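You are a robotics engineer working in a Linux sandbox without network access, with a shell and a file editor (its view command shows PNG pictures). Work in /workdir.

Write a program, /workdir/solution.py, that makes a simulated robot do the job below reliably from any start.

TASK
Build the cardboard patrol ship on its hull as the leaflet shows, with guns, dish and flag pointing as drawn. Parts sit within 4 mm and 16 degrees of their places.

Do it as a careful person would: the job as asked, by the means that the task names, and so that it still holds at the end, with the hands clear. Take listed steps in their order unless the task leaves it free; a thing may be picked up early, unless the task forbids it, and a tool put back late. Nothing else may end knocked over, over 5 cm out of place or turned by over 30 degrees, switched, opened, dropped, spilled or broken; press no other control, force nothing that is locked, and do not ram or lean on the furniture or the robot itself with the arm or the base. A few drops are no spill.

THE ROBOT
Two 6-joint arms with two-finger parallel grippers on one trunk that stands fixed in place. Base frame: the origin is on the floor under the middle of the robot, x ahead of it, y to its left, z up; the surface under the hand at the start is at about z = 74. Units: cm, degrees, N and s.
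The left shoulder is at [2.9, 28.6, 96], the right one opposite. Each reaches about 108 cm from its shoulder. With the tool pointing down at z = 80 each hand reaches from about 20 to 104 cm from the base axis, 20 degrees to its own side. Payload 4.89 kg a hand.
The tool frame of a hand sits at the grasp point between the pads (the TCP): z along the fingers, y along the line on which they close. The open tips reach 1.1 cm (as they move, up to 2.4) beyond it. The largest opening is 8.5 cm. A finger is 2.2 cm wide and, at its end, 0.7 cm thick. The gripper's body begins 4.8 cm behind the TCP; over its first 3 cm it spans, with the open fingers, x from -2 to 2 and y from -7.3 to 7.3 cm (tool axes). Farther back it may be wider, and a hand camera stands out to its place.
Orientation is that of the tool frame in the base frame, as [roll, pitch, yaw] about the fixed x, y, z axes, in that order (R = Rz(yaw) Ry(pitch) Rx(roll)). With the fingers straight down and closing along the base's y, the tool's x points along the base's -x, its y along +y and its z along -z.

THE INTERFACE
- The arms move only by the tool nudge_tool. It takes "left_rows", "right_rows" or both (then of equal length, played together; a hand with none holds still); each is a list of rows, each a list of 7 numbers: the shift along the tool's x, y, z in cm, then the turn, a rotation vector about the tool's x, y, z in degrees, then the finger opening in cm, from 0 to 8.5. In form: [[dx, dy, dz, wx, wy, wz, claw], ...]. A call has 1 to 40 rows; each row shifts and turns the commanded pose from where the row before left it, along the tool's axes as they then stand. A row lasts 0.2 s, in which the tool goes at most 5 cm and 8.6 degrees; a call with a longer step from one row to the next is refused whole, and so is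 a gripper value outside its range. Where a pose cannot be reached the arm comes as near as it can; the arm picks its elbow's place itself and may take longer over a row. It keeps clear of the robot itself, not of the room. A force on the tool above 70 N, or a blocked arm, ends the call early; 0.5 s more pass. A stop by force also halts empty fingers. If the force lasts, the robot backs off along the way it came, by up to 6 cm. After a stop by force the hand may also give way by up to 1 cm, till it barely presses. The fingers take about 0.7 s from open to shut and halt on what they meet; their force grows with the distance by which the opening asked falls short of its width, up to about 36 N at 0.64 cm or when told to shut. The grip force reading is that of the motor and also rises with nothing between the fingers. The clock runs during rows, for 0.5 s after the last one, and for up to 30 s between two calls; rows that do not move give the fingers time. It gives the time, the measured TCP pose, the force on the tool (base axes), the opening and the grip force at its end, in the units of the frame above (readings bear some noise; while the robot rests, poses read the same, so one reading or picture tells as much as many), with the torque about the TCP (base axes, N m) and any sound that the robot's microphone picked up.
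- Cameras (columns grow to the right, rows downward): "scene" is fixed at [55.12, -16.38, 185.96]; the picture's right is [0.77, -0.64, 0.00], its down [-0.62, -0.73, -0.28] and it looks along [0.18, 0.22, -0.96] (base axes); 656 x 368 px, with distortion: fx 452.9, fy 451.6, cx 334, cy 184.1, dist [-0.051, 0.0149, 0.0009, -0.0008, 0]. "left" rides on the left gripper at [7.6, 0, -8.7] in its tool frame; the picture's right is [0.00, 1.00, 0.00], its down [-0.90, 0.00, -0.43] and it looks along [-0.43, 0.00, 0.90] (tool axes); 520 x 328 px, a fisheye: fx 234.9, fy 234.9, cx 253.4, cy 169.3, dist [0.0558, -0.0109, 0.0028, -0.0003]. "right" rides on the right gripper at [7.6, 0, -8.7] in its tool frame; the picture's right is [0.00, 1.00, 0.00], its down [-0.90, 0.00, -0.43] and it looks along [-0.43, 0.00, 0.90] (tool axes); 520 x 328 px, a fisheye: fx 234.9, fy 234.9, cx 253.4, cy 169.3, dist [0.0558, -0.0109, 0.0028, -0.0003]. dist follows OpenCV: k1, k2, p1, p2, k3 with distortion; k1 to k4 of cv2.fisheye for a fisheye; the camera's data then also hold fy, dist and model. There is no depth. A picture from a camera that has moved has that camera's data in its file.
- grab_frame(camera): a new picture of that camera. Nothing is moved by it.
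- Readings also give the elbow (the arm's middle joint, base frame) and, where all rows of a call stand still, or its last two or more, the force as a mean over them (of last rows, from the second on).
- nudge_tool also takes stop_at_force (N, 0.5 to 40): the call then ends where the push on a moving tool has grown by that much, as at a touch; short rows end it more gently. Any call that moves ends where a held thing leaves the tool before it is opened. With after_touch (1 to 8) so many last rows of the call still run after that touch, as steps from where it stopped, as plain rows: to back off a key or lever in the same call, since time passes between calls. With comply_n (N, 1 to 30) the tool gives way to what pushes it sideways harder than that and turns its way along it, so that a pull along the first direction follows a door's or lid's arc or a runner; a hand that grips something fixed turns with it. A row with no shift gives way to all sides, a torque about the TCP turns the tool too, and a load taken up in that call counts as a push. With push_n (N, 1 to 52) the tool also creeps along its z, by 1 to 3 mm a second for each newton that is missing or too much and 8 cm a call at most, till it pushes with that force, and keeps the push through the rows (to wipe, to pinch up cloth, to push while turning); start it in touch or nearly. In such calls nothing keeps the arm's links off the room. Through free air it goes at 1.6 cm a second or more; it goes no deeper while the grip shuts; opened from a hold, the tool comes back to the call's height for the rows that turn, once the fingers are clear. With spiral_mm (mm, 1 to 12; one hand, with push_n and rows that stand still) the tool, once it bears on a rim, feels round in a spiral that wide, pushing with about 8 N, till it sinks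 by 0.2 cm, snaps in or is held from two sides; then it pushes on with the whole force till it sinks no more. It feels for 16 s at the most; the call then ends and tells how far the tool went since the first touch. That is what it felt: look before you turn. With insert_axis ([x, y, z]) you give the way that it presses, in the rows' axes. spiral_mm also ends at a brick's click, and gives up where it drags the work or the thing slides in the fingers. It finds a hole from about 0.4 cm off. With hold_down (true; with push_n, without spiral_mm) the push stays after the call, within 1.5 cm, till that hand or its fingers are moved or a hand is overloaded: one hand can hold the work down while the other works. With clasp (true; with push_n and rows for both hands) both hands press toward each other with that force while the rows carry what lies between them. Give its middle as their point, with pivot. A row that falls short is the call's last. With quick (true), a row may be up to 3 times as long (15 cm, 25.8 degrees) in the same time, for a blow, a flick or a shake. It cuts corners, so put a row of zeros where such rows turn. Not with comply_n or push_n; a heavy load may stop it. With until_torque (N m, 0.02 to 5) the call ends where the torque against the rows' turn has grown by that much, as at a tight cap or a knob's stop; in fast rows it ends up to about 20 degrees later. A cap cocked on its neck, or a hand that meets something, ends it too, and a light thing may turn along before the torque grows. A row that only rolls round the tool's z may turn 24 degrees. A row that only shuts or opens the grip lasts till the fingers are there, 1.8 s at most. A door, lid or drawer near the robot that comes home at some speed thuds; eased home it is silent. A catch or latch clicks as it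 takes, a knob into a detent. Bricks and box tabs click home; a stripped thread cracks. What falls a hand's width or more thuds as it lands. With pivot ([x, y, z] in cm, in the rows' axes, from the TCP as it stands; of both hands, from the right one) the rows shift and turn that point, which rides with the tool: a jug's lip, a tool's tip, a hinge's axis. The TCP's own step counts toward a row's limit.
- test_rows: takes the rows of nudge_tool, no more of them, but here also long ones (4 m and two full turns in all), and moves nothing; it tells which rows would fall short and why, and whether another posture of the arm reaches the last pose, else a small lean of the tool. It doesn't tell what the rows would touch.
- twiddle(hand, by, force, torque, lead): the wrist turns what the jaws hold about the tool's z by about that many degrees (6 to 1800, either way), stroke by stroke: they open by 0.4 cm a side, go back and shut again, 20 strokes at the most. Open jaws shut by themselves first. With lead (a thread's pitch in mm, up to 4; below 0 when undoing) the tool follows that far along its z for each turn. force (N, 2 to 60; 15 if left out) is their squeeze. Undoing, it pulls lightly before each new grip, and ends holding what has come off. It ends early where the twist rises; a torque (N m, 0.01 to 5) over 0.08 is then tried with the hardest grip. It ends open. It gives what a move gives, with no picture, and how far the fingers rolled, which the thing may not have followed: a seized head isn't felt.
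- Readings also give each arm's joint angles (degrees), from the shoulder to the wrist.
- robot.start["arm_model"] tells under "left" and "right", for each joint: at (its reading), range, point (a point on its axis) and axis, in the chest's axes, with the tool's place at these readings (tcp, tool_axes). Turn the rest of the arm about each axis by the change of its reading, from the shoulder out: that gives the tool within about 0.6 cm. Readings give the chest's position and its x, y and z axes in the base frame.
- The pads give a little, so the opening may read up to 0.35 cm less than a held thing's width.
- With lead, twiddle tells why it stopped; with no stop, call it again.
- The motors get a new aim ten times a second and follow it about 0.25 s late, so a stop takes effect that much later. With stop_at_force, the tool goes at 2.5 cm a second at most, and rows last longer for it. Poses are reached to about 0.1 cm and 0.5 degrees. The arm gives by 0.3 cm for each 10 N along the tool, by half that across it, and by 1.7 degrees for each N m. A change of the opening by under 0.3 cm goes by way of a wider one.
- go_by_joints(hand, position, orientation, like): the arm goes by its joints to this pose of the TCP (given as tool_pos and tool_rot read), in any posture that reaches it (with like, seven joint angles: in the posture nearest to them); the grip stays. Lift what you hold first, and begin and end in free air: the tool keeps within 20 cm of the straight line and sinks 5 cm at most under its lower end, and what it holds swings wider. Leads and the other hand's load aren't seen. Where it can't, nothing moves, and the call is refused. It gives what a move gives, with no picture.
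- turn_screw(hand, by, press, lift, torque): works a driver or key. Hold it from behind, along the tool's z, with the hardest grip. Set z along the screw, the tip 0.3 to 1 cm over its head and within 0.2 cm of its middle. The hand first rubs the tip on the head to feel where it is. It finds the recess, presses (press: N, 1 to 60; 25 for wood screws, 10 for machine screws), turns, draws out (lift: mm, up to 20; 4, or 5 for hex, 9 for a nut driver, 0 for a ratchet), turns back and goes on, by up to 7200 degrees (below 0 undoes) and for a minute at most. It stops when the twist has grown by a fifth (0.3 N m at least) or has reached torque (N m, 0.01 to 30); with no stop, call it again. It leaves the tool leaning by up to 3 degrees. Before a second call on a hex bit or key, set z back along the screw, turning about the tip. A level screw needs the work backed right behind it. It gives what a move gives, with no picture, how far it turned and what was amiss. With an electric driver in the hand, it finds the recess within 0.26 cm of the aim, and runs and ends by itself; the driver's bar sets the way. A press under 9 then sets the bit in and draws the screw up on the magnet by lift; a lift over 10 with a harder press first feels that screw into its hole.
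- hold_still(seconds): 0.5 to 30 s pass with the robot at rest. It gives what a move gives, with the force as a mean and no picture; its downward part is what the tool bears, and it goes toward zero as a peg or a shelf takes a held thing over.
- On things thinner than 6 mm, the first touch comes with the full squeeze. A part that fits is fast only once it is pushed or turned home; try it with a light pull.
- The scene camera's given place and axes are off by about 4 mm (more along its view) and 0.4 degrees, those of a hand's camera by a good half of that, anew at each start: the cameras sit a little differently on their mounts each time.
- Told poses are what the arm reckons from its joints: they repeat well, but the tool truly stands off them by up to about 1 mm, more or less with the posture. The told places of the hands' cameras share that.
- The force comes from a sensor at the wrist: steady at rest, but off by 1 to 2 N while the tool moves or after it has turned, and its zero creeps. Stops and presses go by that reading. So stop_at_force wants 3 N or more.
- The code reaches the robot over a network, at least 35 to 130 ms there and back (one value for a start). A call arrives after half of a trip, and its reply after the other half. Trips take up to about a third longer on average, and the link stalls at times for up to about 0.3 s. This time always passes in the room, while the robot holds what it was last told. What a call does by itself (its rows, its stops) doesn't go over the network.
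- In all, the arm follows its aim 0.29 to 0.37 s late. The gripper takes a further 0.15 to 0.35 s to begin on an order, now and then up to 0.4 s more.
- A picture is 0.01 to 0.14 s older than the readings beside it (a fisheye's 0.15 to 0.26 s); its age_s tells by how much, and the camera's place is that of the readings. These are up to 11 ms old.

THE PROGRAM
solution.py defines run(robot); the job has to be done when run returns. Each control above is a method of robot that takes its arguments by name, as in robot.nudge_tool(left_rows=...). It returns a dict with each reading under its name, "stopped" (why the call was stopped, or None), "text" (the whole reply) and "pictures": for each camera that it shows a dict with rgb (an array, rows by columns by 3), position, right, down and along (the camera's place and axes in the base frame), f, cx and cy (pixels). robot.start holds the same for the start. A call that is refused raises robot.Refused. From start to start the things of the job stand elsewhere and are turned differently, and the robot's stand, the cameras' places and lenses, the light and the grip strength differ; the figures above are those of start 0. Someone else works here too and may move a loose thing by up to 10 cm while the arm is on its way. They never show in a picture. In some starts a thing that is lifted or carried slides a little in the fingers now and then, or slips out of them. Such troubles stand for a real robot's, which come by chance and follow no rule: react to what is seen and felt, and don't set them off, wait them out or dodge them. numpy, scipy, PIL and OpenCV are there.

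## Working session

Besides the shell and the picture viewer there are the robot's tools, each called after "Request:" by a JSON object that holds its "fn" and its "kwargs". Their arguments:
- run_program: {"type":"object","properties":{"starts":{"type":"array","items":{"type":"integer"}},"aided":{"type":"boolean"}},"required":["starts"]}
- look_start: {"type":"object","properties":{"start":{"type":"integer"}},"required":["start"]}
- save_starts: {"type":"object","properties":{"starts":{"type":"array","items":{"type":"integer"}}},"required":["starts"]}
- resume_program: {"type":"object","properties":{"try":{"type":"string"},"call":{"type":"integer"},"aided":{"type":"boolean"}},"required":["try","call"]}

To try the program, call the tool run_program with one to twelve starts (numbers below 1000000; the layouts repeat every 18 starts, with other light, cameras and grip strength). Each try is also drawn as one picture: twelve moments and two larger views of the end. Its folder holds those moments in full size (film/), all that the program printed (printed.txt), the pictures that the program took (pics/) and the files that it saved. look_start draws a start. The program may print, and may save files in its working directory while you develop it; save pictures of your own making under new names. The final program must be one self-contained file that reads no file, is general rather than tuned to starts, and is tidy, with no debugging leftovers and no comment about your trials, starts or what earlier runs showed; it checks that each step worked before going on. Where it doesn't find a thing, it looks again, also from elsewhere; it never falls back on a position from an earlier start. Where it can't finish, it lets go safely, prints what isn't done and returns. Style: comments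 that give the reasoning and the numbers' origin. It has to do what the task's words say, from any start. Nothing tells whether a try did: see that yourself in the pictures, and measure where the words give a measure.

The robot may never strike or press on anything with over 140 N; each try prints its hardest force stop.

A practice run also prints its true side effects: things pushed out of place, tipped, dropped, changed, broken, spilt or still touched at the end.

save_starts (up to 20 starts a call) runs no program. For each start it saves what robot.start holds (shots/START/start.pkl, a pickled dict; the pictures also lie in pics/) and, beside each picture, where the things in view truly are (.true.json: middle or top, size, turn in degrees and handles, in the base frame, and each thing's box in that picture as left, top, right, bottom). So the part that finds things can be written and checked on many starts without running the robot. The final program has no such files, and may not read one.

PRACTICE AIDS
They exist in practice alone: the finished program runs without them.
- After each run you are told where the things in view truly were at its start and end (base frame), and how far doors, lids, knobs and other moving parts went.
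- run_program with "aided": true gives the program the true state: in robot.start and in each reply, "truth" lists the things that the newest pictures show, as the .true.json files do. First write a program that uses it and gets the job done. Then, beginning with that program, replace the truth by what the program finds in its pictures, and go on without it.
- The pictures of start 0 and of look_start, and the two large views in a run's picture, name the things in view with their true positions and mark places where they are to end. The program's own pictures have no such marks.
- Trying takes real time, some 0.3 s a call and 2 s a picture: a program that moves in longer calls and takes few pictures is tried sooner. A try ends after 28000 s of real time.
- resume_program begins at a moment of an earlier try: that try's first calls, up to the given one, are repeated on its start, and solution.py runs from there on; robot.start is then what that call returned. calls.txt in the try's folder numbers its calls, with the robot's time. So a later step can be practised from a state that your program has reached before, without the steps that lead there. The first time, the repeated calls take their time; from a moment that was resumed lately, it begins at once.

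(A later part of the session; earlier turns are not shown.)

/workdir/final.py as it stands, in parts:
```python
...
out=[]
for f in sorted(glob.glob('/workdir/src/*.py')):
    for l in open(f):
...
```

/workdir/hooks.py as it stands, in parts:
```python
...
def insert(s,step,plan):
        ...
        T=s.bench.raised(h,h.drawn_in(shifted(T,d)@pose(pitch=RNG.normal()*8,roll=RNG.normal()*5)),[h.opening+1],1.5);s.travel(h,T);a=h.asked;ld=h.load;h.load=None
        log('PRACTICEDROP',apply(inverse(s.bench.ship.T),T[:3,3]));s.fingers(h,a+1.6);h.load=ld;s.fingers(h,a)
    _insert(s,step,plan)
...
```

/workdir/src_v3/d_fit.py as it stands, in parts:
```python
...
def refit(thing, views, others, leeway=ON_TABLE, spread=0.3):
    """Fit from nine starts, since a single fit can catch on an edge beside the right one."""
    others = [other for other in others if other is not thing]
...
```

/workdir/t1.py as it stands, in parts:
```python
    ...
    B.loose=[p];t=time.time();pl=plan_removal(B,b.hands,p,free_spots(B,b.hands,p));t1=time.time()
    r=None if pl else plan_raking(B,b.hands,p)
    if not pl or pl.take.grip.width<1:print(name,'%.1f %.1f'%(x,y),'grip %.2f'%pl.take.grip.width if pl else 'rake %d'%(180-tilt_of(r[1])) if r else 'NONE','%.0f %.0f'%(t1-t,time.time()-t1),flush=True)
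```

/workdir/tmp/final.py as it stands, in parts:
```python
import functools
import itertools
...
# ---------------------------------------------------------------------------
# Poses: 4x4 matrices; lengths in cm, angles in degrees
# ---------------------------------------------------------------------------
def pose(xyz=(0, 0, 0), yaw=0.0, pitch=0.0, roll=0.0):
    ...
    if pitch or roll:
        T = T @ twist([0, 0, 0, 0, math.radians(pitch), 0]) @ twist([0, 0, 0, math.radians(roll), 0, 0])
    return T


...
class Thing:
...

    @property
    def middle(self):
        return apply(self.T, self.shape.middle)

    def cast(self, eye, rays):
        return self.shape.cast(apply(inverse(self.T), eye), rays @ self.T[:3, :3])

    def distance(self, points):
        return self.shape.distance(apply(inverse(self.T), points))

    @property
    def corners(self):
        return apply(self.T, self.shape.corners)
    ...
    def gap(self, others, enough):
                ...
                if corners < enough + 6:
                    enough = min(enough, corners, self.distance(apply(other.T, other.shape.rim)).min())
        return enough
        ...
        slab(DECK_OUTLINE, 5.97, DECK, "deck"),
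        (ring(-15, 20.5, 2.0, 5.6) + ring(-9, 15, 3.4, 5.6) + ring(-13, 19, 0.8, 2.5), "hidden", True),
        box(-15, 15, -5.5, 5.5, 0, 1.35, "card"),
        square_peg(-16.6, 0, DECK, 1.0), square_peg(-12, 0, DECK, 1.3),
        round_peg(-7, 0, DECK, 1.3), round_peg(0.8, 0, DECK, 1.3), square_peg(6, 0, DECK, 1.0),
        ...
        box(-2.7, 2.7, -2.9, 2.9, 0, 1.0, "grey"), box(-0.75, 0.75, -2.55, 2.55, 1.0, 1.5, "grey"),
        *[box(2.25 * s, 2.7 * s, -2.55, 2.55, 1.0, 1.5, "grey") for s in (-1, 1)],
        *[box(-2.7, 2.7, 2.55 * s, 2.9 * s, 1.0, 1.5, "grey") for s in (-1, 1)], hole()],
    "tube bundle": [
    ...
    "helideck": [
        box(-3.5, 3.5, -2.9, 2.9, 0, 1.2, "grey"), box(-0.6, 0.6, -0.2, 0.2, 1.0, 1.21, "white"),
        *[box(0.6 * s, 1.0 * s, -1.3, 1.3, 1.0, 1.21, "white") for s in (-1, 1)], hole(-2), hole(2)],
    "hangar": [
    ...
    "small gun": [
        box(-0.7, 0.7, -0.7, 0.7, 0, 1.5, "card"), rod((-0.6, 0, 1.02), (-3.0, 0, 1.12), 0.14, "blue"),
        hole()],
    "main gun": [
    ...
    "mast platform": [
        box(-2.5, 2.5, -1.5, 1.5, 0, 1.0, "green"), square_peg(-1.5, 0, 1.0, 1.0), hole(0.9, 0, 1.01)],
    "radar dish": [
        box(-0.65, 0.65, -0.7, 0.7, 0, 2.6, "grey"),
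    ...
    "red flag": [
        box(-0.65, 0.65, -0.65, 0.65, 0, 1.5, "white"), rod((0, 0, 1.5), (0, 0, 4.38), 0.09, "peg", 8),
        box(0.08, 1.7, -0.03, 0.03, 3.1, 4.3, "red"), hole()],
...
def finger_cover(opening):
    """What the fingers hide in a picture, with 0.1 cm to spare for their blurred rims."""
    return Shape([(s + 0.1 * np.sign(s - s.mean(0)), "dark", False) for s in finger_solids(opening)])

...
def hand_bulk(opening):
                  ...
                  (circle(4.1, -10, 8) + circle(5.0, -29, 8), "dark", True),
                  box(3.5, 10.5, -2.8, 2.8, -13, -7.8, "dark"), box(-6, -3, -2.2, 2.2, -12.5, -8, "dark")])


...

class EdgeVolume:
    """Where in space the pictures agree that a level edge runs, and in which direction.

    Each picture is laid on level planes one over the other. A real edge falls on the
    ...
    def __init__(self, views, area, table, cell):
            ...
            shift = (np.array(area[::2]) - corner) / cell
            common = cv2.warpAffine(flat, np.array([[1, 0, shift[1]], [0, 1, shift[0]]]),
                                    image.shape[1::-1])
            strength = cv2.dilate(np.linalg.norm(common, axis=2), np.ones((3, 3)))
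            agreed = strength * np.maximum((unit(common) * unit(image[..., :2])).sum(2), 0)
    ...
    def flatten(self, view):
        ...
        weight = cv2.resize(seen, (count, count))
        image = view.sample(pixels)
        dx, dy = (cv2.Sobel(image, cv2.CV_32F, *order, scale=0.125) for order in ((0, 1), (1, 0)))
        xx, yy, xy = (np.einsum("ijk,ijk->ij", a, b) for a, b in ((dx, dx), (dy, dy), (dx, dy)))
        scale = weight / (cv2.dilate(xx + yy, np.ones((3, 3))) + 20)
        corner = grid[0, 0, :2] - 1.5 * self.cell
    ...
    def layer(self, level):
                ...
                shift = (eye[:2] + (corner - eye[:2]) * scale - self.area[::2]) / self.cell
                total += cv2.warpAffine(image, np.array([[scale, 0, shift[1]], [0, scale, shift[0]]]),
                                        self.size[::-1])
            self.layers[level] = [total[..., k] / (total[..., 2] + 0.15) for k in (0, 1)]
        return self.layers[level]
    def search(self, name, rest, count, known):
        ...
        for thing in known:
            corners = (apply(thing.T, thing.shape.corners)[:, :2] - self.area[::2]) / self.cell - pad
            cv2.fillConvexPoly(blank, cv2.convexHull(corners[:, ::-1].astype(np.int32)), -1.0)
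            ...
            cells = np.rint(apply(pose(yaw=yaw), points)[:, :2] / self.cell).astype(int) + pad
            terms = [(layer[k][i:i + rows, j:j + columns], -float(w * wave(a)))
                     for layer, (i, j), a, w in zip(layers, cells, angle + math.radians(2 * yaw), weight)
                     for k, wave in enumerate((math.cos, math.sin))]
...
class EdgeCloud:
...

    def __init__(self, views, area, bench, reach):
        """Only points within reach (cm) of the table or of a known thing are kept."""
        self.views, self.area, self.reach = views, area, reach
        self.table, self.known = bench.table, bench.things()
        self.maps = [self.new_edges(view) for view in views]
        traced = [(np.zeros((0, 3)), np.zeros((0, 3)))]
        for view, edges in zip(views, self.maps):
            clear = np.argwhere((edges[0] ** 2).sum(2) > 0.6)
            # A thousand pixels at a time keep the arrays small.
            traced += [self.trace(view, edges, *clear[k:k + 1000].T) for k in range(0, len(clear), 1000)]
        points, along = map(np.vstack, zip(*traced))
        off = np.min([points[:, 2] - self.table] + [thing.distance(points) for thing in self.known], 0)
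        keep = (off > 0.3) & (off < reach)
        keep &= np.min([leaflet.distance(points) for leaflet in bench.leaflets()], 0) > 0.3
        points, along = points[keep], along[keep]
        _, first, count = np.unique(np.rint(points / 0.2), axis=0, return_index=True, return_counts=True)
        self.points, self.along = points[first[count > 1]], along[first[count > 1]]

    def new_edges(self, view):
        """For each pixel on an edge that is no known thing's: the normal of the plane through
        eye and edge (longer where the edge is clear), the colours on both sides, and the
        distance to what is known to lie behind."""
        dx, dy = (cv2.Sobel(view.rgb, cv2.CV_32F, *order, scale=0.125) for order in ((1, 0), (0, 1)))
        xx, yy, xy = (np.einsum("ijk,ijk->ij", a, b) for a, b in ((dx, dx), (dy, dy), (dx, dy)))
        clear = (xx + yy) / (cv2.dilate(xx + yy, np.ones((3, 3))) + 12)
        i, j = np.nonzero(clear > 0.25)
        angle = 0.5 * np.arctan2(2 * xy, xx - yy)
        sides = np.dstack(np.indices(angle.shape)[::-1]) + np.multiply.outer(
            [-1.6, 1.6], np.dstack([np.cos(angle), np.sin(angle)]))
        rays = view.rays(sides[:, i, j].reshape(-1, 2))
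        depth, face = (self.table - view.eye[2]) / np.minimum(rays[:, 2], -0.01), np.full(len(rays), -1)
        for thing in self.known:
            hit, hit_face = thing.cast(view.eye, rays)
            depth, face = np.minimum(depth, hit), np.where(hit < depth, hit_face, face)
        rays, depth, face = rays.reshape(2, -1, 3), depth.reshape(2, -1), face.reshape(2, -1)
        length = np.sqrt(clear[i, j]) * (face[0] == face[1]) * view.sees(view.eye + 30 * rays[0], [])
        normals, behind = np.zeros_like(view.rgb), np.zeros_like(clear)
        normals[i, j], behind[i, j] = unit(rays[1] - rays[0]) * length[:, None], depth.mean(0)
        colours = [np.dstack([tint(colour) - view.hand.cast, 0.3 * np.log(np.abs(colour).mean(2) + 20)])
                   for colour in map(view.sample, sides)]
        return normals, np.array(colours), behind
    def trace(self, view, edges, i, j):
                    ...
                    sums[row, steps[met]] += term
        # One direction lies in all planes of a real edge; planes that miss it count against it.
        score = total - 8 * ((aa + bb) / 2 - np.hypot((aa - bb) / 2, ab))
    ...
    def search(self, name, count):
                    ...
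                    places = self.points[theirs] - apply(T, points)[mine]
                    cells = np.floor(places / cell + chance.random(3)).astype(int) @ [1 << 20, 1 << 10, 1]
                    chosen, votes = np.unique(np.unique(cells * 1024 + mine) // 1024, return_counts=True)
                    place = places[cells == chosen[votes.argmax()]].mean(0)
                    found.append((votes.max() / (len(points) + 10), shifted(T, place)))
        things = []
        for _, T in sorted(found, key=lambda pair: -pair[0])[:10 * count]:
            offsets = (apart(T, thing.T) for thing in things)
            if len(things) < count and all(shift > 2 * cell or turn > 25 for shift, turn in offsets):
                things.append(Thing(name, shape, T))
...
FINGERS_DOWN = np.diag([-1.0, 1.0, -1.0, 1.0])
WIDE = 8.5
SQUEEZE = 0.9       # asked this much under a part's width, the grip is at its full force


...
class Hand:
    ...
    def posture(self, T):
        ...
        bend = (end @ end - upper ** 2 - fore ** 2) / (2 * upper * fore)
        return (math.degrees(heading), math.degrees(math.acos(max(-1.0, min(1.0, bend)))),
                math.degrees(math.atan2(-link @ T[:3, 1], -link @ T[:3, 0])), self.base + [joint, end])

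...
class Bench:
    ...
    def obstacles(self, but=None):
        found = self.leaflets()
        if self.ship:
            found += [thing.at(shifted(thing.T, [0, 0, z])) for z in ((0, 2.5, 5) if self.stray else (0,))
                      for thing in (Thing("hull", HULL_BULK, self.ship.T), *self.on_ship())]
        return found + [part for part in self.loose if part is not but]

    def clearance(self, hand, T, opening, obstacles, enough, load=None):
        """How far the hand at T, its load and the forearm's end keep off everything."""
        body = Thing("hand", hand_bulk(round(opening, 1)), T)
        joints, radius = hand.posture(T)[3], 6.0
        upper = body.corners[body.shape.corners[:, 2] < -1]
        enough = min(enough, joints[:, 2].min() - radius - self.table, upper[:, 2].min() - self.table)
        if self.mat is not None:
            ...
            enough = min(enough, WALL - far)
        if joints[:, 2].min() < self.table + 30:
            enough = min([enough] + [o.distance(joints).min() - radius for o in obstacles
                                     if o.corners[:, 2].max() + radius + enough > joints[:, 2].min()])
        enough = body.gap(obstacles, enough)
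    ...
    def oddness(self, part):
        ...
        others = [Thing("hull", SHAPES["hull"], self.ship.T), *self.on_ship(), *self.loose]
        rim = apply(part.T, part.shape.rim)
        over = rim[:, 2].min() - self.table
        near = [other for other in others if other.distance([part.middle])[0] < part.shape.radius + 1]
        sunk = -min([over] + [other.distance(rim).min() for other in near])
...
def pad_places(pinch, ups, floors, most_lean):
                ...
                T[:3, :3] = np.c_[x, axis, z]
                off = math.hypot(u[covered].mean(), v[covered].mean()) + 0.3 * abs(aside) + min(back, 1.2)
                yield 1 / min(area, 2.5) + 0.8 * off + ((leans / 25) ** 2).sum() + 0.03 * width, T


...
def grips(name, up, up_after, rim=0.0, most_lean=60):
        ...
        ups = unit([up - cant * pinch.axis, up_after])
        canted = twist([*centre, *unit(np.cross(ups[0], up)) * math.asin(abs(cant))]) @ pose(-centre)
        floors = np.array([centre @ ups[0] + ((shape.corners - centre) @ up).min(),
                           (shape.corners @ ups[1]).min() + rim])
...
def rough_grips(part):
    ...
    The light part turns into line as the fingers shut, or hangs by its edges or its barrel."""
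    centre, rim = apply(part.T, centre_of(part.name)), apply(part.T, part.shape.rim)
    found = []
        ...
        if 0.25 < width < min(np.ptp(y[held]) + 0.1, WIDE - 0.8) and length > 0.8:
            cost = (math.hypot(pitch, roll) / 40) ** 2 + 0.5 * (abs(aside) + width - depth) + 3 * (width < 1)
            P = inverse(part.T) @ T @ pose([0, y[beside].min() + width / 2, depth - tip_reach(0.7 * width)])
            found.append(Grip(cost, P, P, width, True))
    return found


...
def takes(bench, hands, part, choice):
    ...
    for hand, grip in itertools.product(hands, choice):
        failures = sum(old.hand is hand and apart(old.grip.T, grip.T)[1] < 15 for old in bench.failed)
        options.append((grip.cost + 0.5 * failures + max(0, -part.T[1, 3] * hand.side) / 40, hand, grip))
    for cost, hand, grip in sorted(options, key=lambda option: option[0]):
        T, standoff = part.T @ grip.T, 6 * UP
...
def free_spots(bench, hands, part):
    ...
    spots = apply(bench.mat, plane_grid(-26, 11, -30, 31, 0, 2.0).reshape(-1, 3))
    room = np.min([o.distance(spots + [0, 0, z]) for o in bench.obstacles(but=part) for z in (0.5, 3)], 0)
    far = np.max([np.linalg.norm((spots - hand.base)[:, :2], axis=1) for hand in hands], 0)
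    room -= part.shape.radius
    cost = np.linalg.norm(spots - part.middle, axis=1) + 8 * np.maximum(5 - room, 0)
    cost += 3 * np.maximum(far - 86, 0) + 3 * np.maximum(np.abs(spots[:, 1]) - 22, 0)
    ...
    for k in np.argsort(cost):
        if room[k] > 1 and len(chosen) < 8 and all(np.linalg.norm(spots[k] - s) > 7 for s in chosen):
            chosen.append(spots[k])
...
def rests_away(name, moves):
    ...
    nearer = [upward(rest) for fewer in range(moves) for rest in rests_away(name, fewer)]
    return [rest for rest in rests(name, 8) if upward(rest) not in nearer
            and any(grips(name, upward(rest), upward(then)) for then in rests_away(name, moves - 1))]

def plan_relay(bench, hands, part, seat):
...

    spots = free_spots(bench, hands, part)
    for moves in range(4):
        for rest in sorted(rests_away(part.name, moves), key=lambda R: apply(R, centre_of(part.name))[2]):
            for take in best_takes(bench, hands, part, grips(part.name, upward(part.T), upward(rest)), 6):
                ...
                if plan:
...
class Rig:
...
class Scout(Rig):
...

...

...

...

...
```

```bash
cd /workdir && python - <<'E'
from ed import *
sub('a','''        T = T @ twist([0, 0, 0, 0, math.radians(pitch), 0]) @ twist([0, 0, 0, math.radians(roll), 0, 0])
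''','''        T = T @ twist([0, 0, 0, 0, math.radians(pitch), 0])
        T = T @ twist([0, 0, 0, math.radians(roll), 0, 0])
''')
sub('a','''                    enough = min(enough, corners, self.distance(apply(other.T, other.shape.rim)).min())''',
'''                    enough = min(enough, corners, self.distance(other.rim).min())''')
sub('a','''    @property
    def height(self):
        return np.ptp(self.corners[:, 2])
''','''    @property
    def rim(self):
        return apply(self.T, self.shape.rim)

    @property
    def top(self):
        return self.corners[:, 2].max()

    @property
    def height(self):
        return np.ptp(self.corners[:, 2])
''')
sub('b','''        (ring(-15, 20.5, 2.0, 5.6) + ring(-9, 15, 3.4, 5.6) + ring(-13, 19, 0.8, 2.5), "hidden", True),''',
'''        (ring(-15, 20.5, 2.0, 5.6) + ring(-9, 15, 3.4, 5.6) + ring(-13, 19, 0.8, 2.5),
         "hidden", True),''')
sub('b','''for s in (-1, 1)], hole(-2), hole(2)],''','''for s in (-1, 1)],
        hole(-2), hole(2)],''')
sub('b','''"card"), rod((-0.6, 0, 1.02), (-3.0, 0, 1.12), 0.14, "blue"),
        hole()],''','''"card"),
        rod((-0.6, 0, 1.02), (-3.0, 0, 1.12), 0.14, "blue"), hole()],''')
sub('b','''square_peg(-1.5, 0, 1.0, 1.0), hole(0.9, 0, 1.01)],''','''square_peg(-1.5, 0, 1.0, 1.0),
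        hole(0.9, 0, 1.01)],''')
sub('b','''"white"), rod((0, 0, 1.5), (0, 0, 4.38)''','''"white"),
        rod((0, 0, 1.5), (0, 0, 4.38)''')
sub('b','''    return Shape([(s + 0.1 * np.sign(s - s.mean(0)), "dark", False) for s in finger_solids(opening)])''',
'''    return Shape([(solid + 0.1 * np.sign(solid - solid.mean(0)), "dark", False)
                  for solid in finger_solids(opening)])''')
sub('b','''-7.8, "dark"), box(-6''','''-7.8, "dark"),
                  box(-6''')
# e1
sub('e1','''

class EdgeVolume:''','''

def gradient_products(image):
    """The products of a picture's slopes to the right (u) and downward (v): uu, vv and uv."""
    u, v = (cv2.Sobel(image, cv2.CV_32F, *order, scale=0.125) for order in ((1, 0), (0, 1)))
    return [np.einsum("ijk,ijk->ij", a, b) for a, b in ((u, u), (v, v), (u, v))]


def zoomed(image, scale, shift, size):
    """The image scaled and shifted; shift and size are in rows and columns."""
    return cv2.warpAffine(image, np.array([[scale, 0, shift[1]], [0, scale, shift[0]]]), size[::-1])


class EdgeVolume:''')
sub('e1','''            common = cv2.warpAffine(flat, np.array([[1, 0, shift[1]], [0, 1, shift[0]]]),
                                    image.shape[1::-1])
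''','''            common = zoomed(flat, 1, shift, image.shape[:2])
''')
between('e1','        image = view.sample(pixels)\n','        scale = weight /','''        yy, xx, xy = gradient_products(view.sample(pixels))
''')
between('e1','                total += cv2.warpAffine','            self.layers[level] =','''                total += zoomed(image, scale, shift, self.size)
''')
sub('e1','(apply(thing.T, thing.shape.corners)[:, :2]','(thing.corners[:, :2]')
sub('e1','''            terms = [(layer''','''            turned = angle + math.radians(2 * yaw)
            terms = [(layer''')
sub('e1','cells, angle + math.radians(2 * yaw), weight)','cells, turned, weight)')
# e2
between('e2','    def __init__(self, views, area, bench, reach):','        # One direction lies','''    def __init__(self, views, area, bench, reach):
        """Only points within reach (cm) of the table or of a known thing are kept."""
        self.views, self.area, self.reach = views, area, reach
        self.table, self.ship, self.known = bench.table, bench.ship, bench.things()
        self.maps = [self.new_edges(view) for view in views]
        traced = [(np.zeros((0, 3)), np.zeros((0, 3)))]
        for view, edges in zip(views, self.maps):
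            clear = np.argwhere((edges[0] ** 2).sum(2) > 0.6)
            for k in range(0, len(clear), 1000):        # in batches, to keep the arrays small
                traced.append(self.trace(view, edges, *clear[k:k + 1000].T))
        points, along = map(np.vstack, zip(*traced))
        off = np.min([points[:, 2] - self.table] + [t.distance(points) for t in self.known], 0)
        keep = (off > 0.3) & (off < reach)
        keep &= np.min([leaflet.distance(points) for leaflet in bench.leaflets()], 0) > 0.3
        points, along = points[keep], along[keep]
        # One point is kept of each 0.2 cm cell that has two or more.
        cells = np.rint(points / 0.2)
        _, first, count = np.unique(cells, axis=0, return_index=True, return_counts=True)
        self.points, self.along = points[first[count > 1]], along[first[count > 1]]

    def new_edges(self, view):
        """For each pixel on an edge that is no known thing's: the normal of the plane through
        eye and edge (longer where the edge is clear), the colours on both sides, and the
        distance to what is known to lie behind."""
        uu, vv, uv = gradient_products(view.rgb)
        clear = (uu + vv) / (cv2.dilate(uu + vv, np.ones((3, 3))) + 12)
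        i, j = np.nonzero(clear > 0.25)
        angle = 0.5 * np.arctan2(2 * uv, uu - vv)
        sides = np.dstack(np.indices(angle.shape)[::-1]) + np.multiply.outer(
            [-1.6, 1.6], np.dstack([np.cos(angle), np.sin(angle)]))
        rays = view.rays(sides[:, i, j].reshape(-1, 2))
        depth = (self.table - view.eye[2]) / np.minimum(rays[:, 2], -0.01)
        face = np.full(len(rays), -1)
        for thing in self.known:
            hit, hit_face = thing.cast(view.eye, rays)
            depth, face = np.minimum(depth, hit), np.where(hit < depth, hit_face, face)
        rays, depth, face = rays.reshape(2, -1, 3), depth.reshape(2, -1), face.reshape(2, -1)
        new = (face[0] == face[1]) & view.sees(view.eye + 30 * rays[0], [])
        normals, behind = np.zeros_like(view.rgb), np.zeros_like(clear)
        normals[i, j] = unit(rays[1] - rays[0]) * np.sqrt(clear[i, j] * new)[:, None]
        behind[i, j] = depth.mean(0)
        colours = [np.dstack([tint(rgb) - view.hand.cast, 0.3 * np.log(np.abs(rgb).mean(2) + 20)])
                   for rgb in map(view.sample, sides)]
        return normals, np.array(colours), behind

    def trace(self, view, edges, i, j):
        """Places and directions for the edge pixels in rows i and columns j of a view."""
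        normals, colours, behind = edges[0][i, j], edges[1][:, i, j], edges[2][i, j]
        rays, eye = view.rays(np.c_[j, i]), view.eye
        # Steps of 0.6 % are about a pixel in another view; they go on to a third of the depth.
        depth = behind[:, None] * np.exp(-0.006 * np.arange(-2, 185))
        points = eye + depth[..., None] * rays[:, None]
        within = ((points[..., :2] > self.area[::2]) & (points[..., :2] < self.area[1::2])).all(2)
        # Away from the ship, nothing lies high up.
        by_ship = np.abs(apply(inverse(self.ship.T), points)[..., 1]) < 8
        within &= (by_ship | (points[..., 2] < self.table + self.reach)) & (rays[:, 2:] < -0.5)
        across, (rows, steps) = unit(np.cross(normals, rays)), np.nonzero(within)
        total, aa, ab, bb = sums = np.zeros((4,) + within.shape)
        for other, (other_normals, other_colours, _) in zip(self.views, self.maps):
            if other is view:
                continue
            pixels = np.rint(other.project(points[within])).astype(int)
            u, v = pixels.T * other.inside(pixels)
            met = np.flatnonzero(other_normals[v, u, 0])
            row, u, v = rows[met], u[met], v[met]
            normal, colour = other_normals[v, u], other_colours[:, v, u]
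            # One side of an edge is the thing itself, and looks alike from everywhere.
            flipped = (normal * normals[row]).sum(1, keepdims=True) < 0
            unlike = ((np.where(flipped, colour[::-1], colour) - colours[:, row]) ** 2).sum(2)
            normal /= np.sqrt(1 + (unlike.min(0)[:, None] / 0.15 ** 2) ** 2)
            a, b = ((normal * way[row]).sum(1) for way in (across, rays))
            sums[:, row, steps[met]] += [(normal ** 2).sum(1), a * a, a * b, b * b]
''')
sub('e2','''                    cells = np.floor(places / cell + chance.random(3)).astype(int) @ [1 << 20, 1 << 10, 1]
                    chosen, votes = np.unique(np.unique(cells * 1024 + mine) // 1024, return_counts=True)
''','''                    cells = np.floor(places / cell + chance.random(3)).astype(int)
                    # Cells are numbered, and each point of the shape has one vote for each.
                    cells = cells @ [1024 ** 2, 1024, 1]
                    ballots = np.unique(cells * 1024 + mine) // 1024
                    chosen, votes = np.unique(ballots, return_counts=True)
''')
sub('e2','''            offsets = (apart(T, thing.T) for thing in things)
            if len(things) < count and all(shift > 2 * cell or turn > 25 for shift, turn in offsets):''',
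'''            offsets = (apart(T, thing.T) for thing in things)
            if len(things) < count and all(cm > 2 * cell or turn > 25 for cm, turn in offsets):''')
sub('f','''        return (math.degrees(heading), math.degrees(math.acos(max(-1.0, min(1.0, bend)))),
                math.degrees(math.atan2(-link @ T[:3, 1], -link @ T[:3, 0])), self.base + [joint, end])''',
'''        bend = math.acos(max(-1.0, min(1.0, bend)))
        roll = math.atan2(-link @ T[:3, 1], -link @ T[:3, 0])
        return *map(math.degrees, (heading, bend, roll)), self.base + [joint, end]''')
# g
sub('g','''        if self.ship:
            found += [thing.at(shifted(thing.T, [0, 0, z])) for z in ((0, 2.5, 5) if self.stray else (0,))
                      for thing in (Thing("hull", HULL_BULK, self.ship.T), *self.on_ship())]
''','''        if self.ship:
            # While a part is astray, the 5 cm over the ship count as taken.
            found += [thing.at(shifted(thing.T, [0, 0, z]))
                      for z in ((0, 2.5, 5) if self.stray else (0,))
                      for thing in (Thing("hull", HULL_BULK, self.ship.T), *self.on_ship())]
''')
sub('g','''        joints, radius = hand.posture(T)[3], 6.0
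''','''        joints, radius = hand.posture(T)[3], 6.0        # the joints' housings are 12 cm thick
        forearm = joints[:, 2].min() - radius
''')
sub('g','min(enough, joints[:, 2].min() - radius - self.table,','min(enough, forearm - self.table,')
sub('g','if joints[:, 2].min() < self.table + 30:','if forearm < self.table + 24:')
sub('g','if o.corners[:, 2].max() + radius + enough > joints[:, 2].min()])','if o.top + enough > forearm])')
sub('g','        rim = apply(part.T, part.shape.rim)\n','        rim = part.rim\n')
sub('g','near = [other for other in others if other.distance(','near = [o for o in others if o.distance(')
sub('g','''                off = math.hypot(u[covered].mean(), v[covered].mean()) + 0.3 * abs(aside) + min(back, 1.2)
''','''                off = math.hypot(u[covered].mean(), v[covered].mean())
                off += 0.3 * abs(aside) + min(back, 1.2)
''')
sub('g','''        canted = twist([*centre, *unit(np.cross(ups[0], up)) * math.asin(abs(cant))]) @ pose(-centre)
''','''        turn = unit(np.cross(ups[0], up)) * math.asin(abs(cant))
        canted = twist([*centre, *turn]) @ pose(-centre)
''')
sub('g','apply(part.T, centre_of(part.name)), apply(part.T, part.shape.rim)','apply(part.T, centre_of(part.name)), part.rim')
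between('g','            cost = (math.hypot(pitch, roll) / 40)','            found.append(Grip(cost, P, P','''            cost = (math.hypot(pitch, roll) / 40) ** 2 + 0.5 * (abs(aside) + width - depth)
            cost += 3 * (width < 1)
            between = [0, y[beside].min() + width / 2, depth - tip_reach(0.7 * width)]
            P = inverse(part.T) @ T @ pose(between)
''')
between('g','        failures = sum(old.hand','    for cost, hand, grip in sorted','''        failures = sum(apart(old.grip.T, grip.T)[1] < 15 for old in bench.failed if old.hand is hand)
        crossing = max(0, -part.T[1, 3] * hand.side)
        options.append((grip.cost + 0.5 * failures + crossing / 40, hand, grip))
'''.replace('sum(apart(old.grip.T, grip.T)[1] < 15 for old in bench.failed if old.hand is hand)','''sum(apart(old.grip.T, grip.T)[1] < 15
                       for old in bench.failed if old.hand is hand)'''))
between('g','    room = np.min([o.distance(spots','    cost = np.linalg.norm(spots','''    room = np.min([obstacle.distance(spots + [0, 0, z]) for z in (0.5, 3)
                   for obstacle in bench.obstacles(but=part)], 0) - part.shape.radius
    far = np.max([np.linalg.norm((spots - hand.base)[:, :2], axis=1) for hand in hands], 0)
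    # An upright hand reaches 92 cm from the arm's foot, and needs 5 cm round the part.
''')
sub('g','all(np.linalg.norm(spots[k] - s) > 7 for s in chosen)','all(math.dist(spots[k], s) > 7 for s in chosen)')
sub('g','''    return [rest for rest in rests(name, 8) if upward(rest) not in nearer
            and any(grips(name, upward(rest), upward(then)) for then in rests_away(name, moves - 1))]''',
'''    return [rest for rest in rests(name, 8) if upward(rest) not in nearer and any(
        grips(name, upward(rest), upward(then)) for then in rests_away(name, moves - 1))]''')
between('g','    spots = free_spots(bench, hands, part)\n    for moves','                plan = plan_setting_down','''    spots, centre = free_spots(bench, hands, part), centre_of(part.name)
    for moves in range(4):
        for rest in sorted(rests_away(part.name, moves), key=lambda R: apply(R, centre)[2]):
            choice = grips(part.name, upward(part.T), upward(rest))
            for take in best_takes(bench, hands, part, choice, 6):
''')
sub('h','''                    self.last_seen[hand.load.name] = hand.tool[:3, 3] + unit(back) * min(10, np.hypot(*back[:2]))
''','''                    back = unit(back) * min(10, np.linalg.norm(back))
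                    self.last_seen[hand.load.name] = hand.tool[:3, 3] + back
''')
between('i','                places = [apply(self.bench.mat','        return views','''                places = apply(self.bench.mat, [[x, y, 16], [x, y - 48, 16]])
                places[:, 0] = np.maximum(places[:, 0], NEAREST)
                views += self.look_from([hand.leant_in(tool_pose(place))
                                         for hand, place in zip(self.hands, places)])
''')
sub('i','np.r_[max(point[0], 36), point[1:]]         # no nearer to the trunk','np.r_[max(point[0], NEAREST), point[1:]]')
sub('f','WIDE = 8.5\n','WIDE = 8.5\nNEAREST = 36.0      # the least x at which a hand can turn round well clear of the trunk\n')
between('i','        parts = [part for name in dict.fromkeys(names)','    def anyhow','''        parts = []
        for name in dict.fromkeys(names):
            for rest in rests(name)[:None if tumbled else 1]:
                count = 6 if tilt_of(rest) else 8 + 5 * names.count(name)
                parts += volume.search(name, rest, count, self.bench.things())
        rated = self.rate(parts, views, ON_TABLE, (2.5, 1.2))
        if tumbled:
            # A fallen part may also be propped on a neighbour.
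            propped = [part.at(shifted(part.T, z * UP)) for _, part in rated[:6] for z in (0, 0.6)]
            rated += self.rate(propped, views, ANYHOW, (5, 3, 2, 1.2))
        return rated

''')
sub('i','''(4, 2.5, 1.5, 0.9)) + self.anyhow(part.name, views, area)
''','''(4, 2.5, 1.5, 0.9))
        rated += self.anyhow(part.name, views, area)
''')
sub('i','part.corners[:, 2].max() + 4','part.top + 4')
sub('i','''        if likeness(best, views, bench.things()) - 0.5 * bench.oddness(best) > 0.5 or max(scores) > 110:''',
'''        alike = likeness(best, views, bench.things()) - 0.5 * bench.oddness(best)
        if alike > 0.5 or max(scores) > 110:''')
sub('i','if np.linalg.norm((part.middle - point)[:2]) < 18]','if math.dist(part.middle[:2], point[:2]) < 18]')
sub('i','np.linalg.norm(pair[1].middle - place) > 2','math.dist(pair[1].middle, place) > 2')
sub('j','''        self.travel(hand, self.overhead(hand, tool_at(take.standoff + 1.5 * UP), take.opening), take.opening)
''','''        lookout = self.overhead(hand, tool_at(take.standoff + 1.5 * UP), take.opening)
        self.travel(hand, lookout, take.opening)
''')
sub('j','''            return max(((support(attempt, [view]), attempt) for attempt in tries), key=lambda pair: pair[0])''',
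'''            scores = [support(attempt, [view]) for attempt in tries]
            return max(scores), tries[np.argmax(scores)]''')
sub('j','''        return next((part for part in self.bench.on_ship() if part.name == step.parent), self.bench.ship)''',
'''        return next(thing for thing in (self.bench.ship, *self.bench.on_ship())
                    if thing.name == step.parent)''')
sub('j','''            T = shifted(seat @ turn @ inverse(hand.load.T), apply(pose(yaw=yaw_and_lean(hand.aim)[0]), [x, y, 0]))
''','''            aside = apply(pose(yaw=yaw_and_lean(hand.aim)[0]), [x, y, 0])
            T = shifted(seat @ turn @ inverse(hand.load.T), aside)
''')
sub('j','''        raise Trouble(f"the {step.name} could not be {'mounted' if self.bench.named(step.name) else 'found'}")''',
'''        lack = "mounted" if self.bench.named(step.name) else "found"
        raise Trouble(f"the {step.name} could not be {lack}")''')
sub('j','''            if support(part, views, [ship]) < 0.35 and all(LEAFLET[k].parent != part.name for k in bench.mounted):''',
'''            bears = any(LEAFLET[k].parent == part.name for k in bench.mounted)
            if not bears and support(part, views, [ship]) < 0.35:''')
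sub('j','''        for action in (self.empty_hands, *[functools.partial(self.park, hand) for hand in self.hands]):''',
'''        parking = [functools.partial(self.park, hand) for hand in self.hands]
        for action in (self.empty_hands, *parking):''')
sub('a','import functools','''"""Builds the cardboard patrol ship on its hull.

Both hand cameras survey the table, and models of the kit's parts are fitted to the edges in
their pictures. In the leaflet's order each part is then looked at again, gripped, brought
over its pegs, felt onto them and checked in its place. A part that has been moved or has
fallen is looked for anew and, if need be, set down and gripped again until it stands upright.

Lengths are in cm, angles in degrees, forces in N.
"""
import functools''')
sub('a','# Poses: 4x4 matrices; lengths in cm, angles in degrees','# Poses, as 4x4 matrices')
E
python final.py; awk 'length>100' tmp/final.py; cat t4.py; python - <<'E'
import ast,re
s=open('/workdir/tmp/final.py').read();t=ast.parse(s)
names=[n.name for n in ast.walk(t) if isinstance(n,(ast.FunctionDef,ast.ClassDef))]+[x.id for n in t.body if isinstance(n,ast.Assign) for x in n.targets if isinstance(x,ast.Name)]
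print([n for n in set(names) if len(re.findall(r'\b'+n+r'\b',s))<2])
for f in ast.walk(t):
    if isinstance(f,ast.FunctionDef):
        st={n.id for n in ast.walk(f) if isinstance(n,ast.Name) and isinstance(n.ctx,ast.Store)}|{a.arg for a in f.args.args}
        ld={n.id for n in ast.walk(f) if isinstance(n,ast.Name) and isinstance(n.ctx,ast.Load)}
        if st-ld-{'_','self'}: print(f.name,st-ld-{'_','self'})
E
```

```text
from dev import *
import dev,re
np.set_printoptions(precision=2,suppress=True,linewidth=200)
E=[]
for d in sorted(glob.glob('runs/01[56]_*')):
    n=d[5:8]+'_'+d.split('start')[1]
    for l in open(d+'/printed.txt'):
        w=l.split()
        if 'CHECKPOINT' in l:st=int(w[2])
        if ' EXAM ' in l:E.append((n,st,int(w[0]),re.search(r'EXAM ([a-z ]+) \[',l)[1],np.array(re.search(r'\[([^]]*)\]',l)[1].split(),float)))
rng=np.random.default_rng(int(sys.argv[1]));out=[]
dev.log=lambda *a:out.append(a)
for n,st,c,name,m in E[int(sys.argv[1])::2]:
    if n=='016_35':continue
    for nm in (name,rng.choice([k for k in['anchor locker','radome','small gun','tube bundle','radar dish','red flag','mast tower','gun platform'] if k!=name])):
        b,B,V=offline(n,st,c-11,c);B.loose=[p for p in B.loose if p.name!=name or (name in('small gun','tube bundle') and np.linalg.norm(p.middle-m)>3)]
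        t=time.time();b.examine(Thing(nm,SHAPES[nm],pose(m-SHAPES[nm].middle)));a=out[-1]
        print(n,name,'as',nm if nm!=name else 'TRUE','d%.1f like %.2f odd %.2f ev %d'%(np.linalg.norm(a[2]-m),a[5],a[9],a[11]),'%ds'%(time.time()-t),flush=True)
[]
```

```bash
cd /workdir && cat > t3.py <<'E'
import sys
src=open('dev.py').read().replace('/workdir/src/','/workdir/%s/'%sys.argv[1]);exec(src)
np.set_printoptions(precision=2,suppress=True,linewidth=200)
b,B,V=offline('14_3',12,474,485)
B.loose=[p for p in B.loose if p.name!='small gun']
c=np.mean([v.tool[:3,3] for v in V],0)
for r in (b.anyhow('small gun',V,square(c,7)),b.on_table(['small gun'],V,square(c,7),True)): print([(round(float(s),3),p.middle) for s,p in r[:2]])
E
python t3.py src_v3; python t3.py src; sed -i 's/r=None if pl else plan_raking(B,b.hands,p)/r=None/' t1.py; timeout 300 python t1.py | head -5
echo "DROP=[9,10,11,12,13,13,14,17,19,19,19];OVER=0.3;PRACTICE=True" > cfg.py; ./mk.sh hooks.py cfg.py
```

```text
[(0.685, array([ 66.78, -17.19,  74.73])), (0.685, array([ 66.78, -17.19,  74.74]))]
[(0.68, array([ 66.78, -17.2 ,  74.73])), (0.52, array([ 66.95, -17.18,  74.87]))]
[(0.685, array([ 66.78, -17.19,  74.73])), (0.685, array([ 66.78, -17.19,  74.74]))]
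[(0.68, array([ 66.78, -17.2 ,  74.73])), (0.52, array([ 66.95, -17.18,  74.87]))]
red flag (array([0., 0., 1.]), np.float64(1.3), np.False_) 0
radome (array([0., 0., 1.]), np.float64(1.8113777643729954), True) 41
small gun (array([0., 0., 1.]), np.float64(3.766635360652124), True) 8
small gun (array([0., 0., 1.]), np.float64(3.7950887784081395), True) 9
red flag -3.2 1.3 NONE 6 0
Traceback (most recent call last):
  File "/workdir/t1.py", line 16, in <module>
    if not pl or pl.take.grip.width<1:print(name,'%.1f %.1f'%(x,y),'grip %.2f'%pl.take.grip.width if pl else 'rake %d'%(180-tilt_of(r[1])) if r else 'NONE','%.0f %.0f'%(t1-t,time.time()-t1),flush=True)
                                      ~~~~~^^^^^^^^^^^^^^^^^^^^^^^^^^^^^^^^^^^^^^^^^^^^^^^^^^^^^^^^^^^^^^^^^^^^^^^^^^^^^^^^^^^^^^^^^^^^^^^^^^^^^^^^^^^^^^^^^^^^^^^^^^^^^^^^^^^^^^^^^^^^^^^^^^^^^^^^^^^^^^
BrokenPipeError: [Errno 32] Broken pipe
Exception ignored on flushing sys.stdout:
BrokenPipeError: [Errno 32] Broken pipe
```

Request:
{"fn": "run_program", "kwargs": {"starts": [13,20]}}

```text
start 13: the program ran to its end; ended at 2594 s after 981 calls; force stops 0; side effects: none; picture: runs/019_start13/film.png
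truly, at the start (base frame, cm): model hull middle [61.1, -7.2, 77.6], turned -91.0 degrees; deckhouse middle [76.1, 30.6, 75.8], turned -16.0 degrees; bridge middle [77.6, 1.1, 75.9], turned -120.0 degrees; mast tower middle [71.7, 10.1, 77.1], turned 51.0 degrees; mast platform middle [84.2, -30.4, 75.0], turned 45.0 degrees; mast middle [49.7, -12.2, 76.1], turned 109.0 degrees; radar dish middle [49.3, -25.1, 75.6], turned -118.0 degrees; red flag middle [81.4, -24.1, 76.2], turned -124.0 degrees; radome middle [50.9, -17.1, 75.1], turned -20.0 degrees; gun platform middle [45.0, 31.1, 75.6], turned -166.0 degrees; main gun middle [52.9, 20.9, 74.9], turned -2.0 degrees; anchor locker middle [65.9, -33.3, 74.7], turned 138.0 degrees; tube cradle middle [78.5, 17.2, 74.7], turned 162.0 degrees; tube bundle middle [72.2, 21.3, 74.7], turned -159.0 degrees; tube bundle middle [71.1, 1.5, 74.7], turned 20.0 degrees; hangar middle [73.2, -11.0, 75.8], turned -165.0 degrees
truly, at the end (base frame, cm): model hull middle [61.1, -7.2, 77.6], turned -91.0 degrees; deckhouse middle [61.1, -4.0, 81.8], turned -91.0 degrees; bridge middle [61.0, -6.0, 84.3], turned -91.0 degrees; mast tower middle [61.0, -7.8, 88.1], turned -1.0 degrees; mast platform middle [61.0, -6.9, 90.0], turned -91.0 degrees; mast middle [61.0, -7.8, 92.1], turned 89.0 degrees; radar dish middle [61.0, -5.3, 91.6], turned -91.0 degrees; red flag middle [61.0, -8.3, 95.4], turned -91.0 degrees; radome middle [61.0, -4.5, 86.1], turned -86.0 degrees; gun platform middle [61.2, 4.8, 81.6], turned 89.0 degrees; main gun middle [61.2, 7.0, 83.1], turned -91.0 degrees; anchor locker middle [61.2, 9.4, 80.7], turned 179.0 degrees; tube cradle middle [61.0, -13.2, 80.7], turned 89.0 degrees; tube bundle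 middle [61.0, -14.7, 81.7], turned 90.0 degrees; tube bundle middle [61.0, -11.6, 81.7], turned 89.0 degrees; hangar middle [61.0, -19.2, 81.8], turned -90.0 degrees

start 20: the program ran to its end; ended at 3024 s after 1141 calls; force stops 0; side effects: none; picture: runs/019_start20/film.png
truly, at the start (base frame, cm): model hull middle [63.4, 13.6, 77.6], turned -1.0 degrees; deckhouse middle [60.6, 31.7, 75.8], turned 91.0 degrees; bridge middle [59.1, 1.9, 75.9], turned 4.0 degrees; mast tower middle [73.1, -11.7, 77.1], turned 2.0 degrees; mast platform middle [76.1, 1.6, 75.0], turned 70.0 degrees; mast middle [82.1, -23.5, 76.1], turned 129.0 degrees; radar dish middle [67.7, -12.3, 75.6], turned -46.0 degrees; red flag middle [55.1, -22.7, 76.2], turned 101.0 degrees; radome middle [65.7, -31.0, 75.1], turned 97.0 degrees; gun platform middle [74.2, 24.7, 75.6], turned -160.0 degrees; main gun middle [87.0, 25.3, 74.9], turned 54.0 degrees; anchor locker middle [57.4, -34.6, 74.7], turned 122.0 degrees; tube cradle middle [90.3, 14.7, 74.7], turned -72.0 degrees; tube bundle middle [66.8, 0.1, 74.7], turned -89.0 degrees; tube bundle middle [82.1, -12.7, 74.7], turned 24.0 degrees; hangar middle [91.0, 0.6, 75.8], turned -85.0 degrees
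truly, at the end (base frame, cm): model hull middle [63.4, 13.6, 77.6], turned -1.0 degrees; deckhouse middle [60.2, 13.6, 81.8], turned -1.0 degrees; bridge middle [62.2, 13.6, 84.3], turned -2.0 degrees; mast tower middle [64.0, 13.5, 88.1], turned -2.0 degrees; mast platform middle [63.0, 13.6, 90.0], turned -1.0 degrees; mast middle [63.9, 13.5, 92.1], turned 89.0 degrees; radar dish middle [61.4, 13.6, 91.5], turned -2.0 degrees; red flag middle [64.2, 13.5, 95.5], turned -1.0 degrees; radome middle [60.8, 13.7, 86.1], turned -71.0 degrees; gun platform middle [51.4, 13.8, 81.6], turned 179.0 degrees; main gun middle [49.2, 13.8, 83.1], turned -1.0 degrees; anchor locker middle [46.8, 13.9, 80.7], turned 179.0 degrees; tube cradle middle [69.4, 13.5, 80.7], turned 179.0 degrees; tube bundle middle [67.9, 13.6, 81.7], turned -1.0 degrees; tube bundle middle [70.9, 13.5, 81.7], turned -1.0 degrees; hangar middle [75.4, 13.4, 81.8], turned -1.0 degrees
```

```bash
cd /workdir; for r in 13 20; do echo == $r; grep -E "STEP.*RELAY|TROUBLE|FAILED|PRACTICEDROP|All parts|Not mounted|Traceback|GONE" runs/019_start$r/printed.txt | sed -E 's/ lean ([0-9]+)\.[0-9]+/ l\1/; s/ cost.*//; s/STEP //; s/RELAY //; s/TROUBLE it has slipped.*/SLIP/; s/PRACTICEDROP/PD/; s/ +/ /g; s/([0-9]\.[0-9])[0-9]/\1/g' | tr '\n' ';'; echo; grep "CHECKPOINT 20" runs/019_start$r/printed.txt; done
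```

```text
== 13
 74 TROUBLE it has slid in the fingers; 256 PD [ 2.9 -19.9 17.0]; 258 SLIP; 309 PD [-3.6 -3.9 17.0]; 311 SLIP; 363 PD [20.1 10.1 17.2]; 365 SLIP; 415 PD [14.7 -1.6 15.3]; 417 SLIP; 467 PD [ 6.2 -7.0 19.6 ]; 469 SLIP; 501 PD [-2.5 -0.0 19.5]; 503 SLIP; 554 PD [-23.8 -4.5 16.7]; 556 SLIP; 642 PD [ 18.4 -11.7 24.8]; 644 SLIP; 668 radar dish right l40 w 2.6 90>0 ; 745 PD [ 3. 3.1 27.9]; 747 SLIP; 771 red flag right l12 w 1.8 71>71 rough ; 795 red flag left l39 w 1.3 71>0 ; 828 PD [-1.5 1.8 25.5]; 830 SLIP; 864 PD [-3.7 2.0 27.9]; 866 SLIP; 891 red flag right l0 w 1.3 89>89 ; 914 red flag right l50 w 1.3 90>0 ;All parts are mounted.;
 955 CHECKPOINT 20 clock 2532.90 cpu 764.14 MB 378
== 20
 117 tube cradle left l0 w 5.4 0>0 ; 121 TROUBLE it is not where it was; 259 PD [ 1.0 -8.6 17.0]; 261 SLIP; 285 small gun left l9 w 1.4 8>0 ; 335 PD [ -5.4 -16.8 17.1 ]; 337 SLIP; 387 PD [12.2 -5.9 17.2]; 389 SLIP; 413 small gun left l0 w 1.5 90>89 ; 437 small gun left l30 w 1.5 89>89 ; 462 small gun right l30 w 1.4 89>0 ; 511 PD [ 12.8 -21.8 17.2]; 513 SLIP; 566 PD [-4.3 2.9 16.2]; 568 SLIP; 593 radome left l0 w 1.8 3>0 ; 624 PD [-3.1 3.6 19.5]; 626 SLIP; 650 radome left l0 w 1.8 89>89 ; 674 radome left l0 w 1.8 89>89 ; 698 radome left l30 w 1.8 89>0 ; 746 PD [ 6.7 7.1 16.7]; 748 SLIP; 772 main gun left l0 w 2.5 4>0 ; 860 PD [ 3.0 -15.8 24.9]; 862 SLIP; 886 radar dish left l40 w 1.4 89>0 ; 956 PD [ -5.7 -29.1 27.8]; 958 SLIP; 982 red flag right l39 w 1.3 71>0 ;1014 PD [ -4.4 -25.0 27.8];1016 SLIP;1049 PD [ -4.0 -23.5 27.8];1051 SLIP;1075 red flag right l50 w 1.3 90>0 ;All parts are mounted.;
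1116 CHECKPOINT 20 clock 2971.40 cpu 812.00 MB 315
```

```bash
cd /workdir && sed -i 's/Fit from nine starts, since/Fit from nine guesses, since/' src/d_fit.py && ./mk.sh hooks.py; tail -c 300 solution.py; grep -n "^DROP" solution.py
```

```text
obot):
    global Builder
    robot=Counting(robot)
    if RESUME:
        b=restore(robot,RESUME);b.survey=lambda:None;Builder=lambda r:b
    try: _run(robot)
    except KeyboardInterrupt: pass
    except Exception:
        import traceback;traceback.print_exc(file=sys.stdout)
    print('\n'*3000)
2239:DROP=[];UNTIL=20;RNG=np.random.default_rng();OVER=0.5
```

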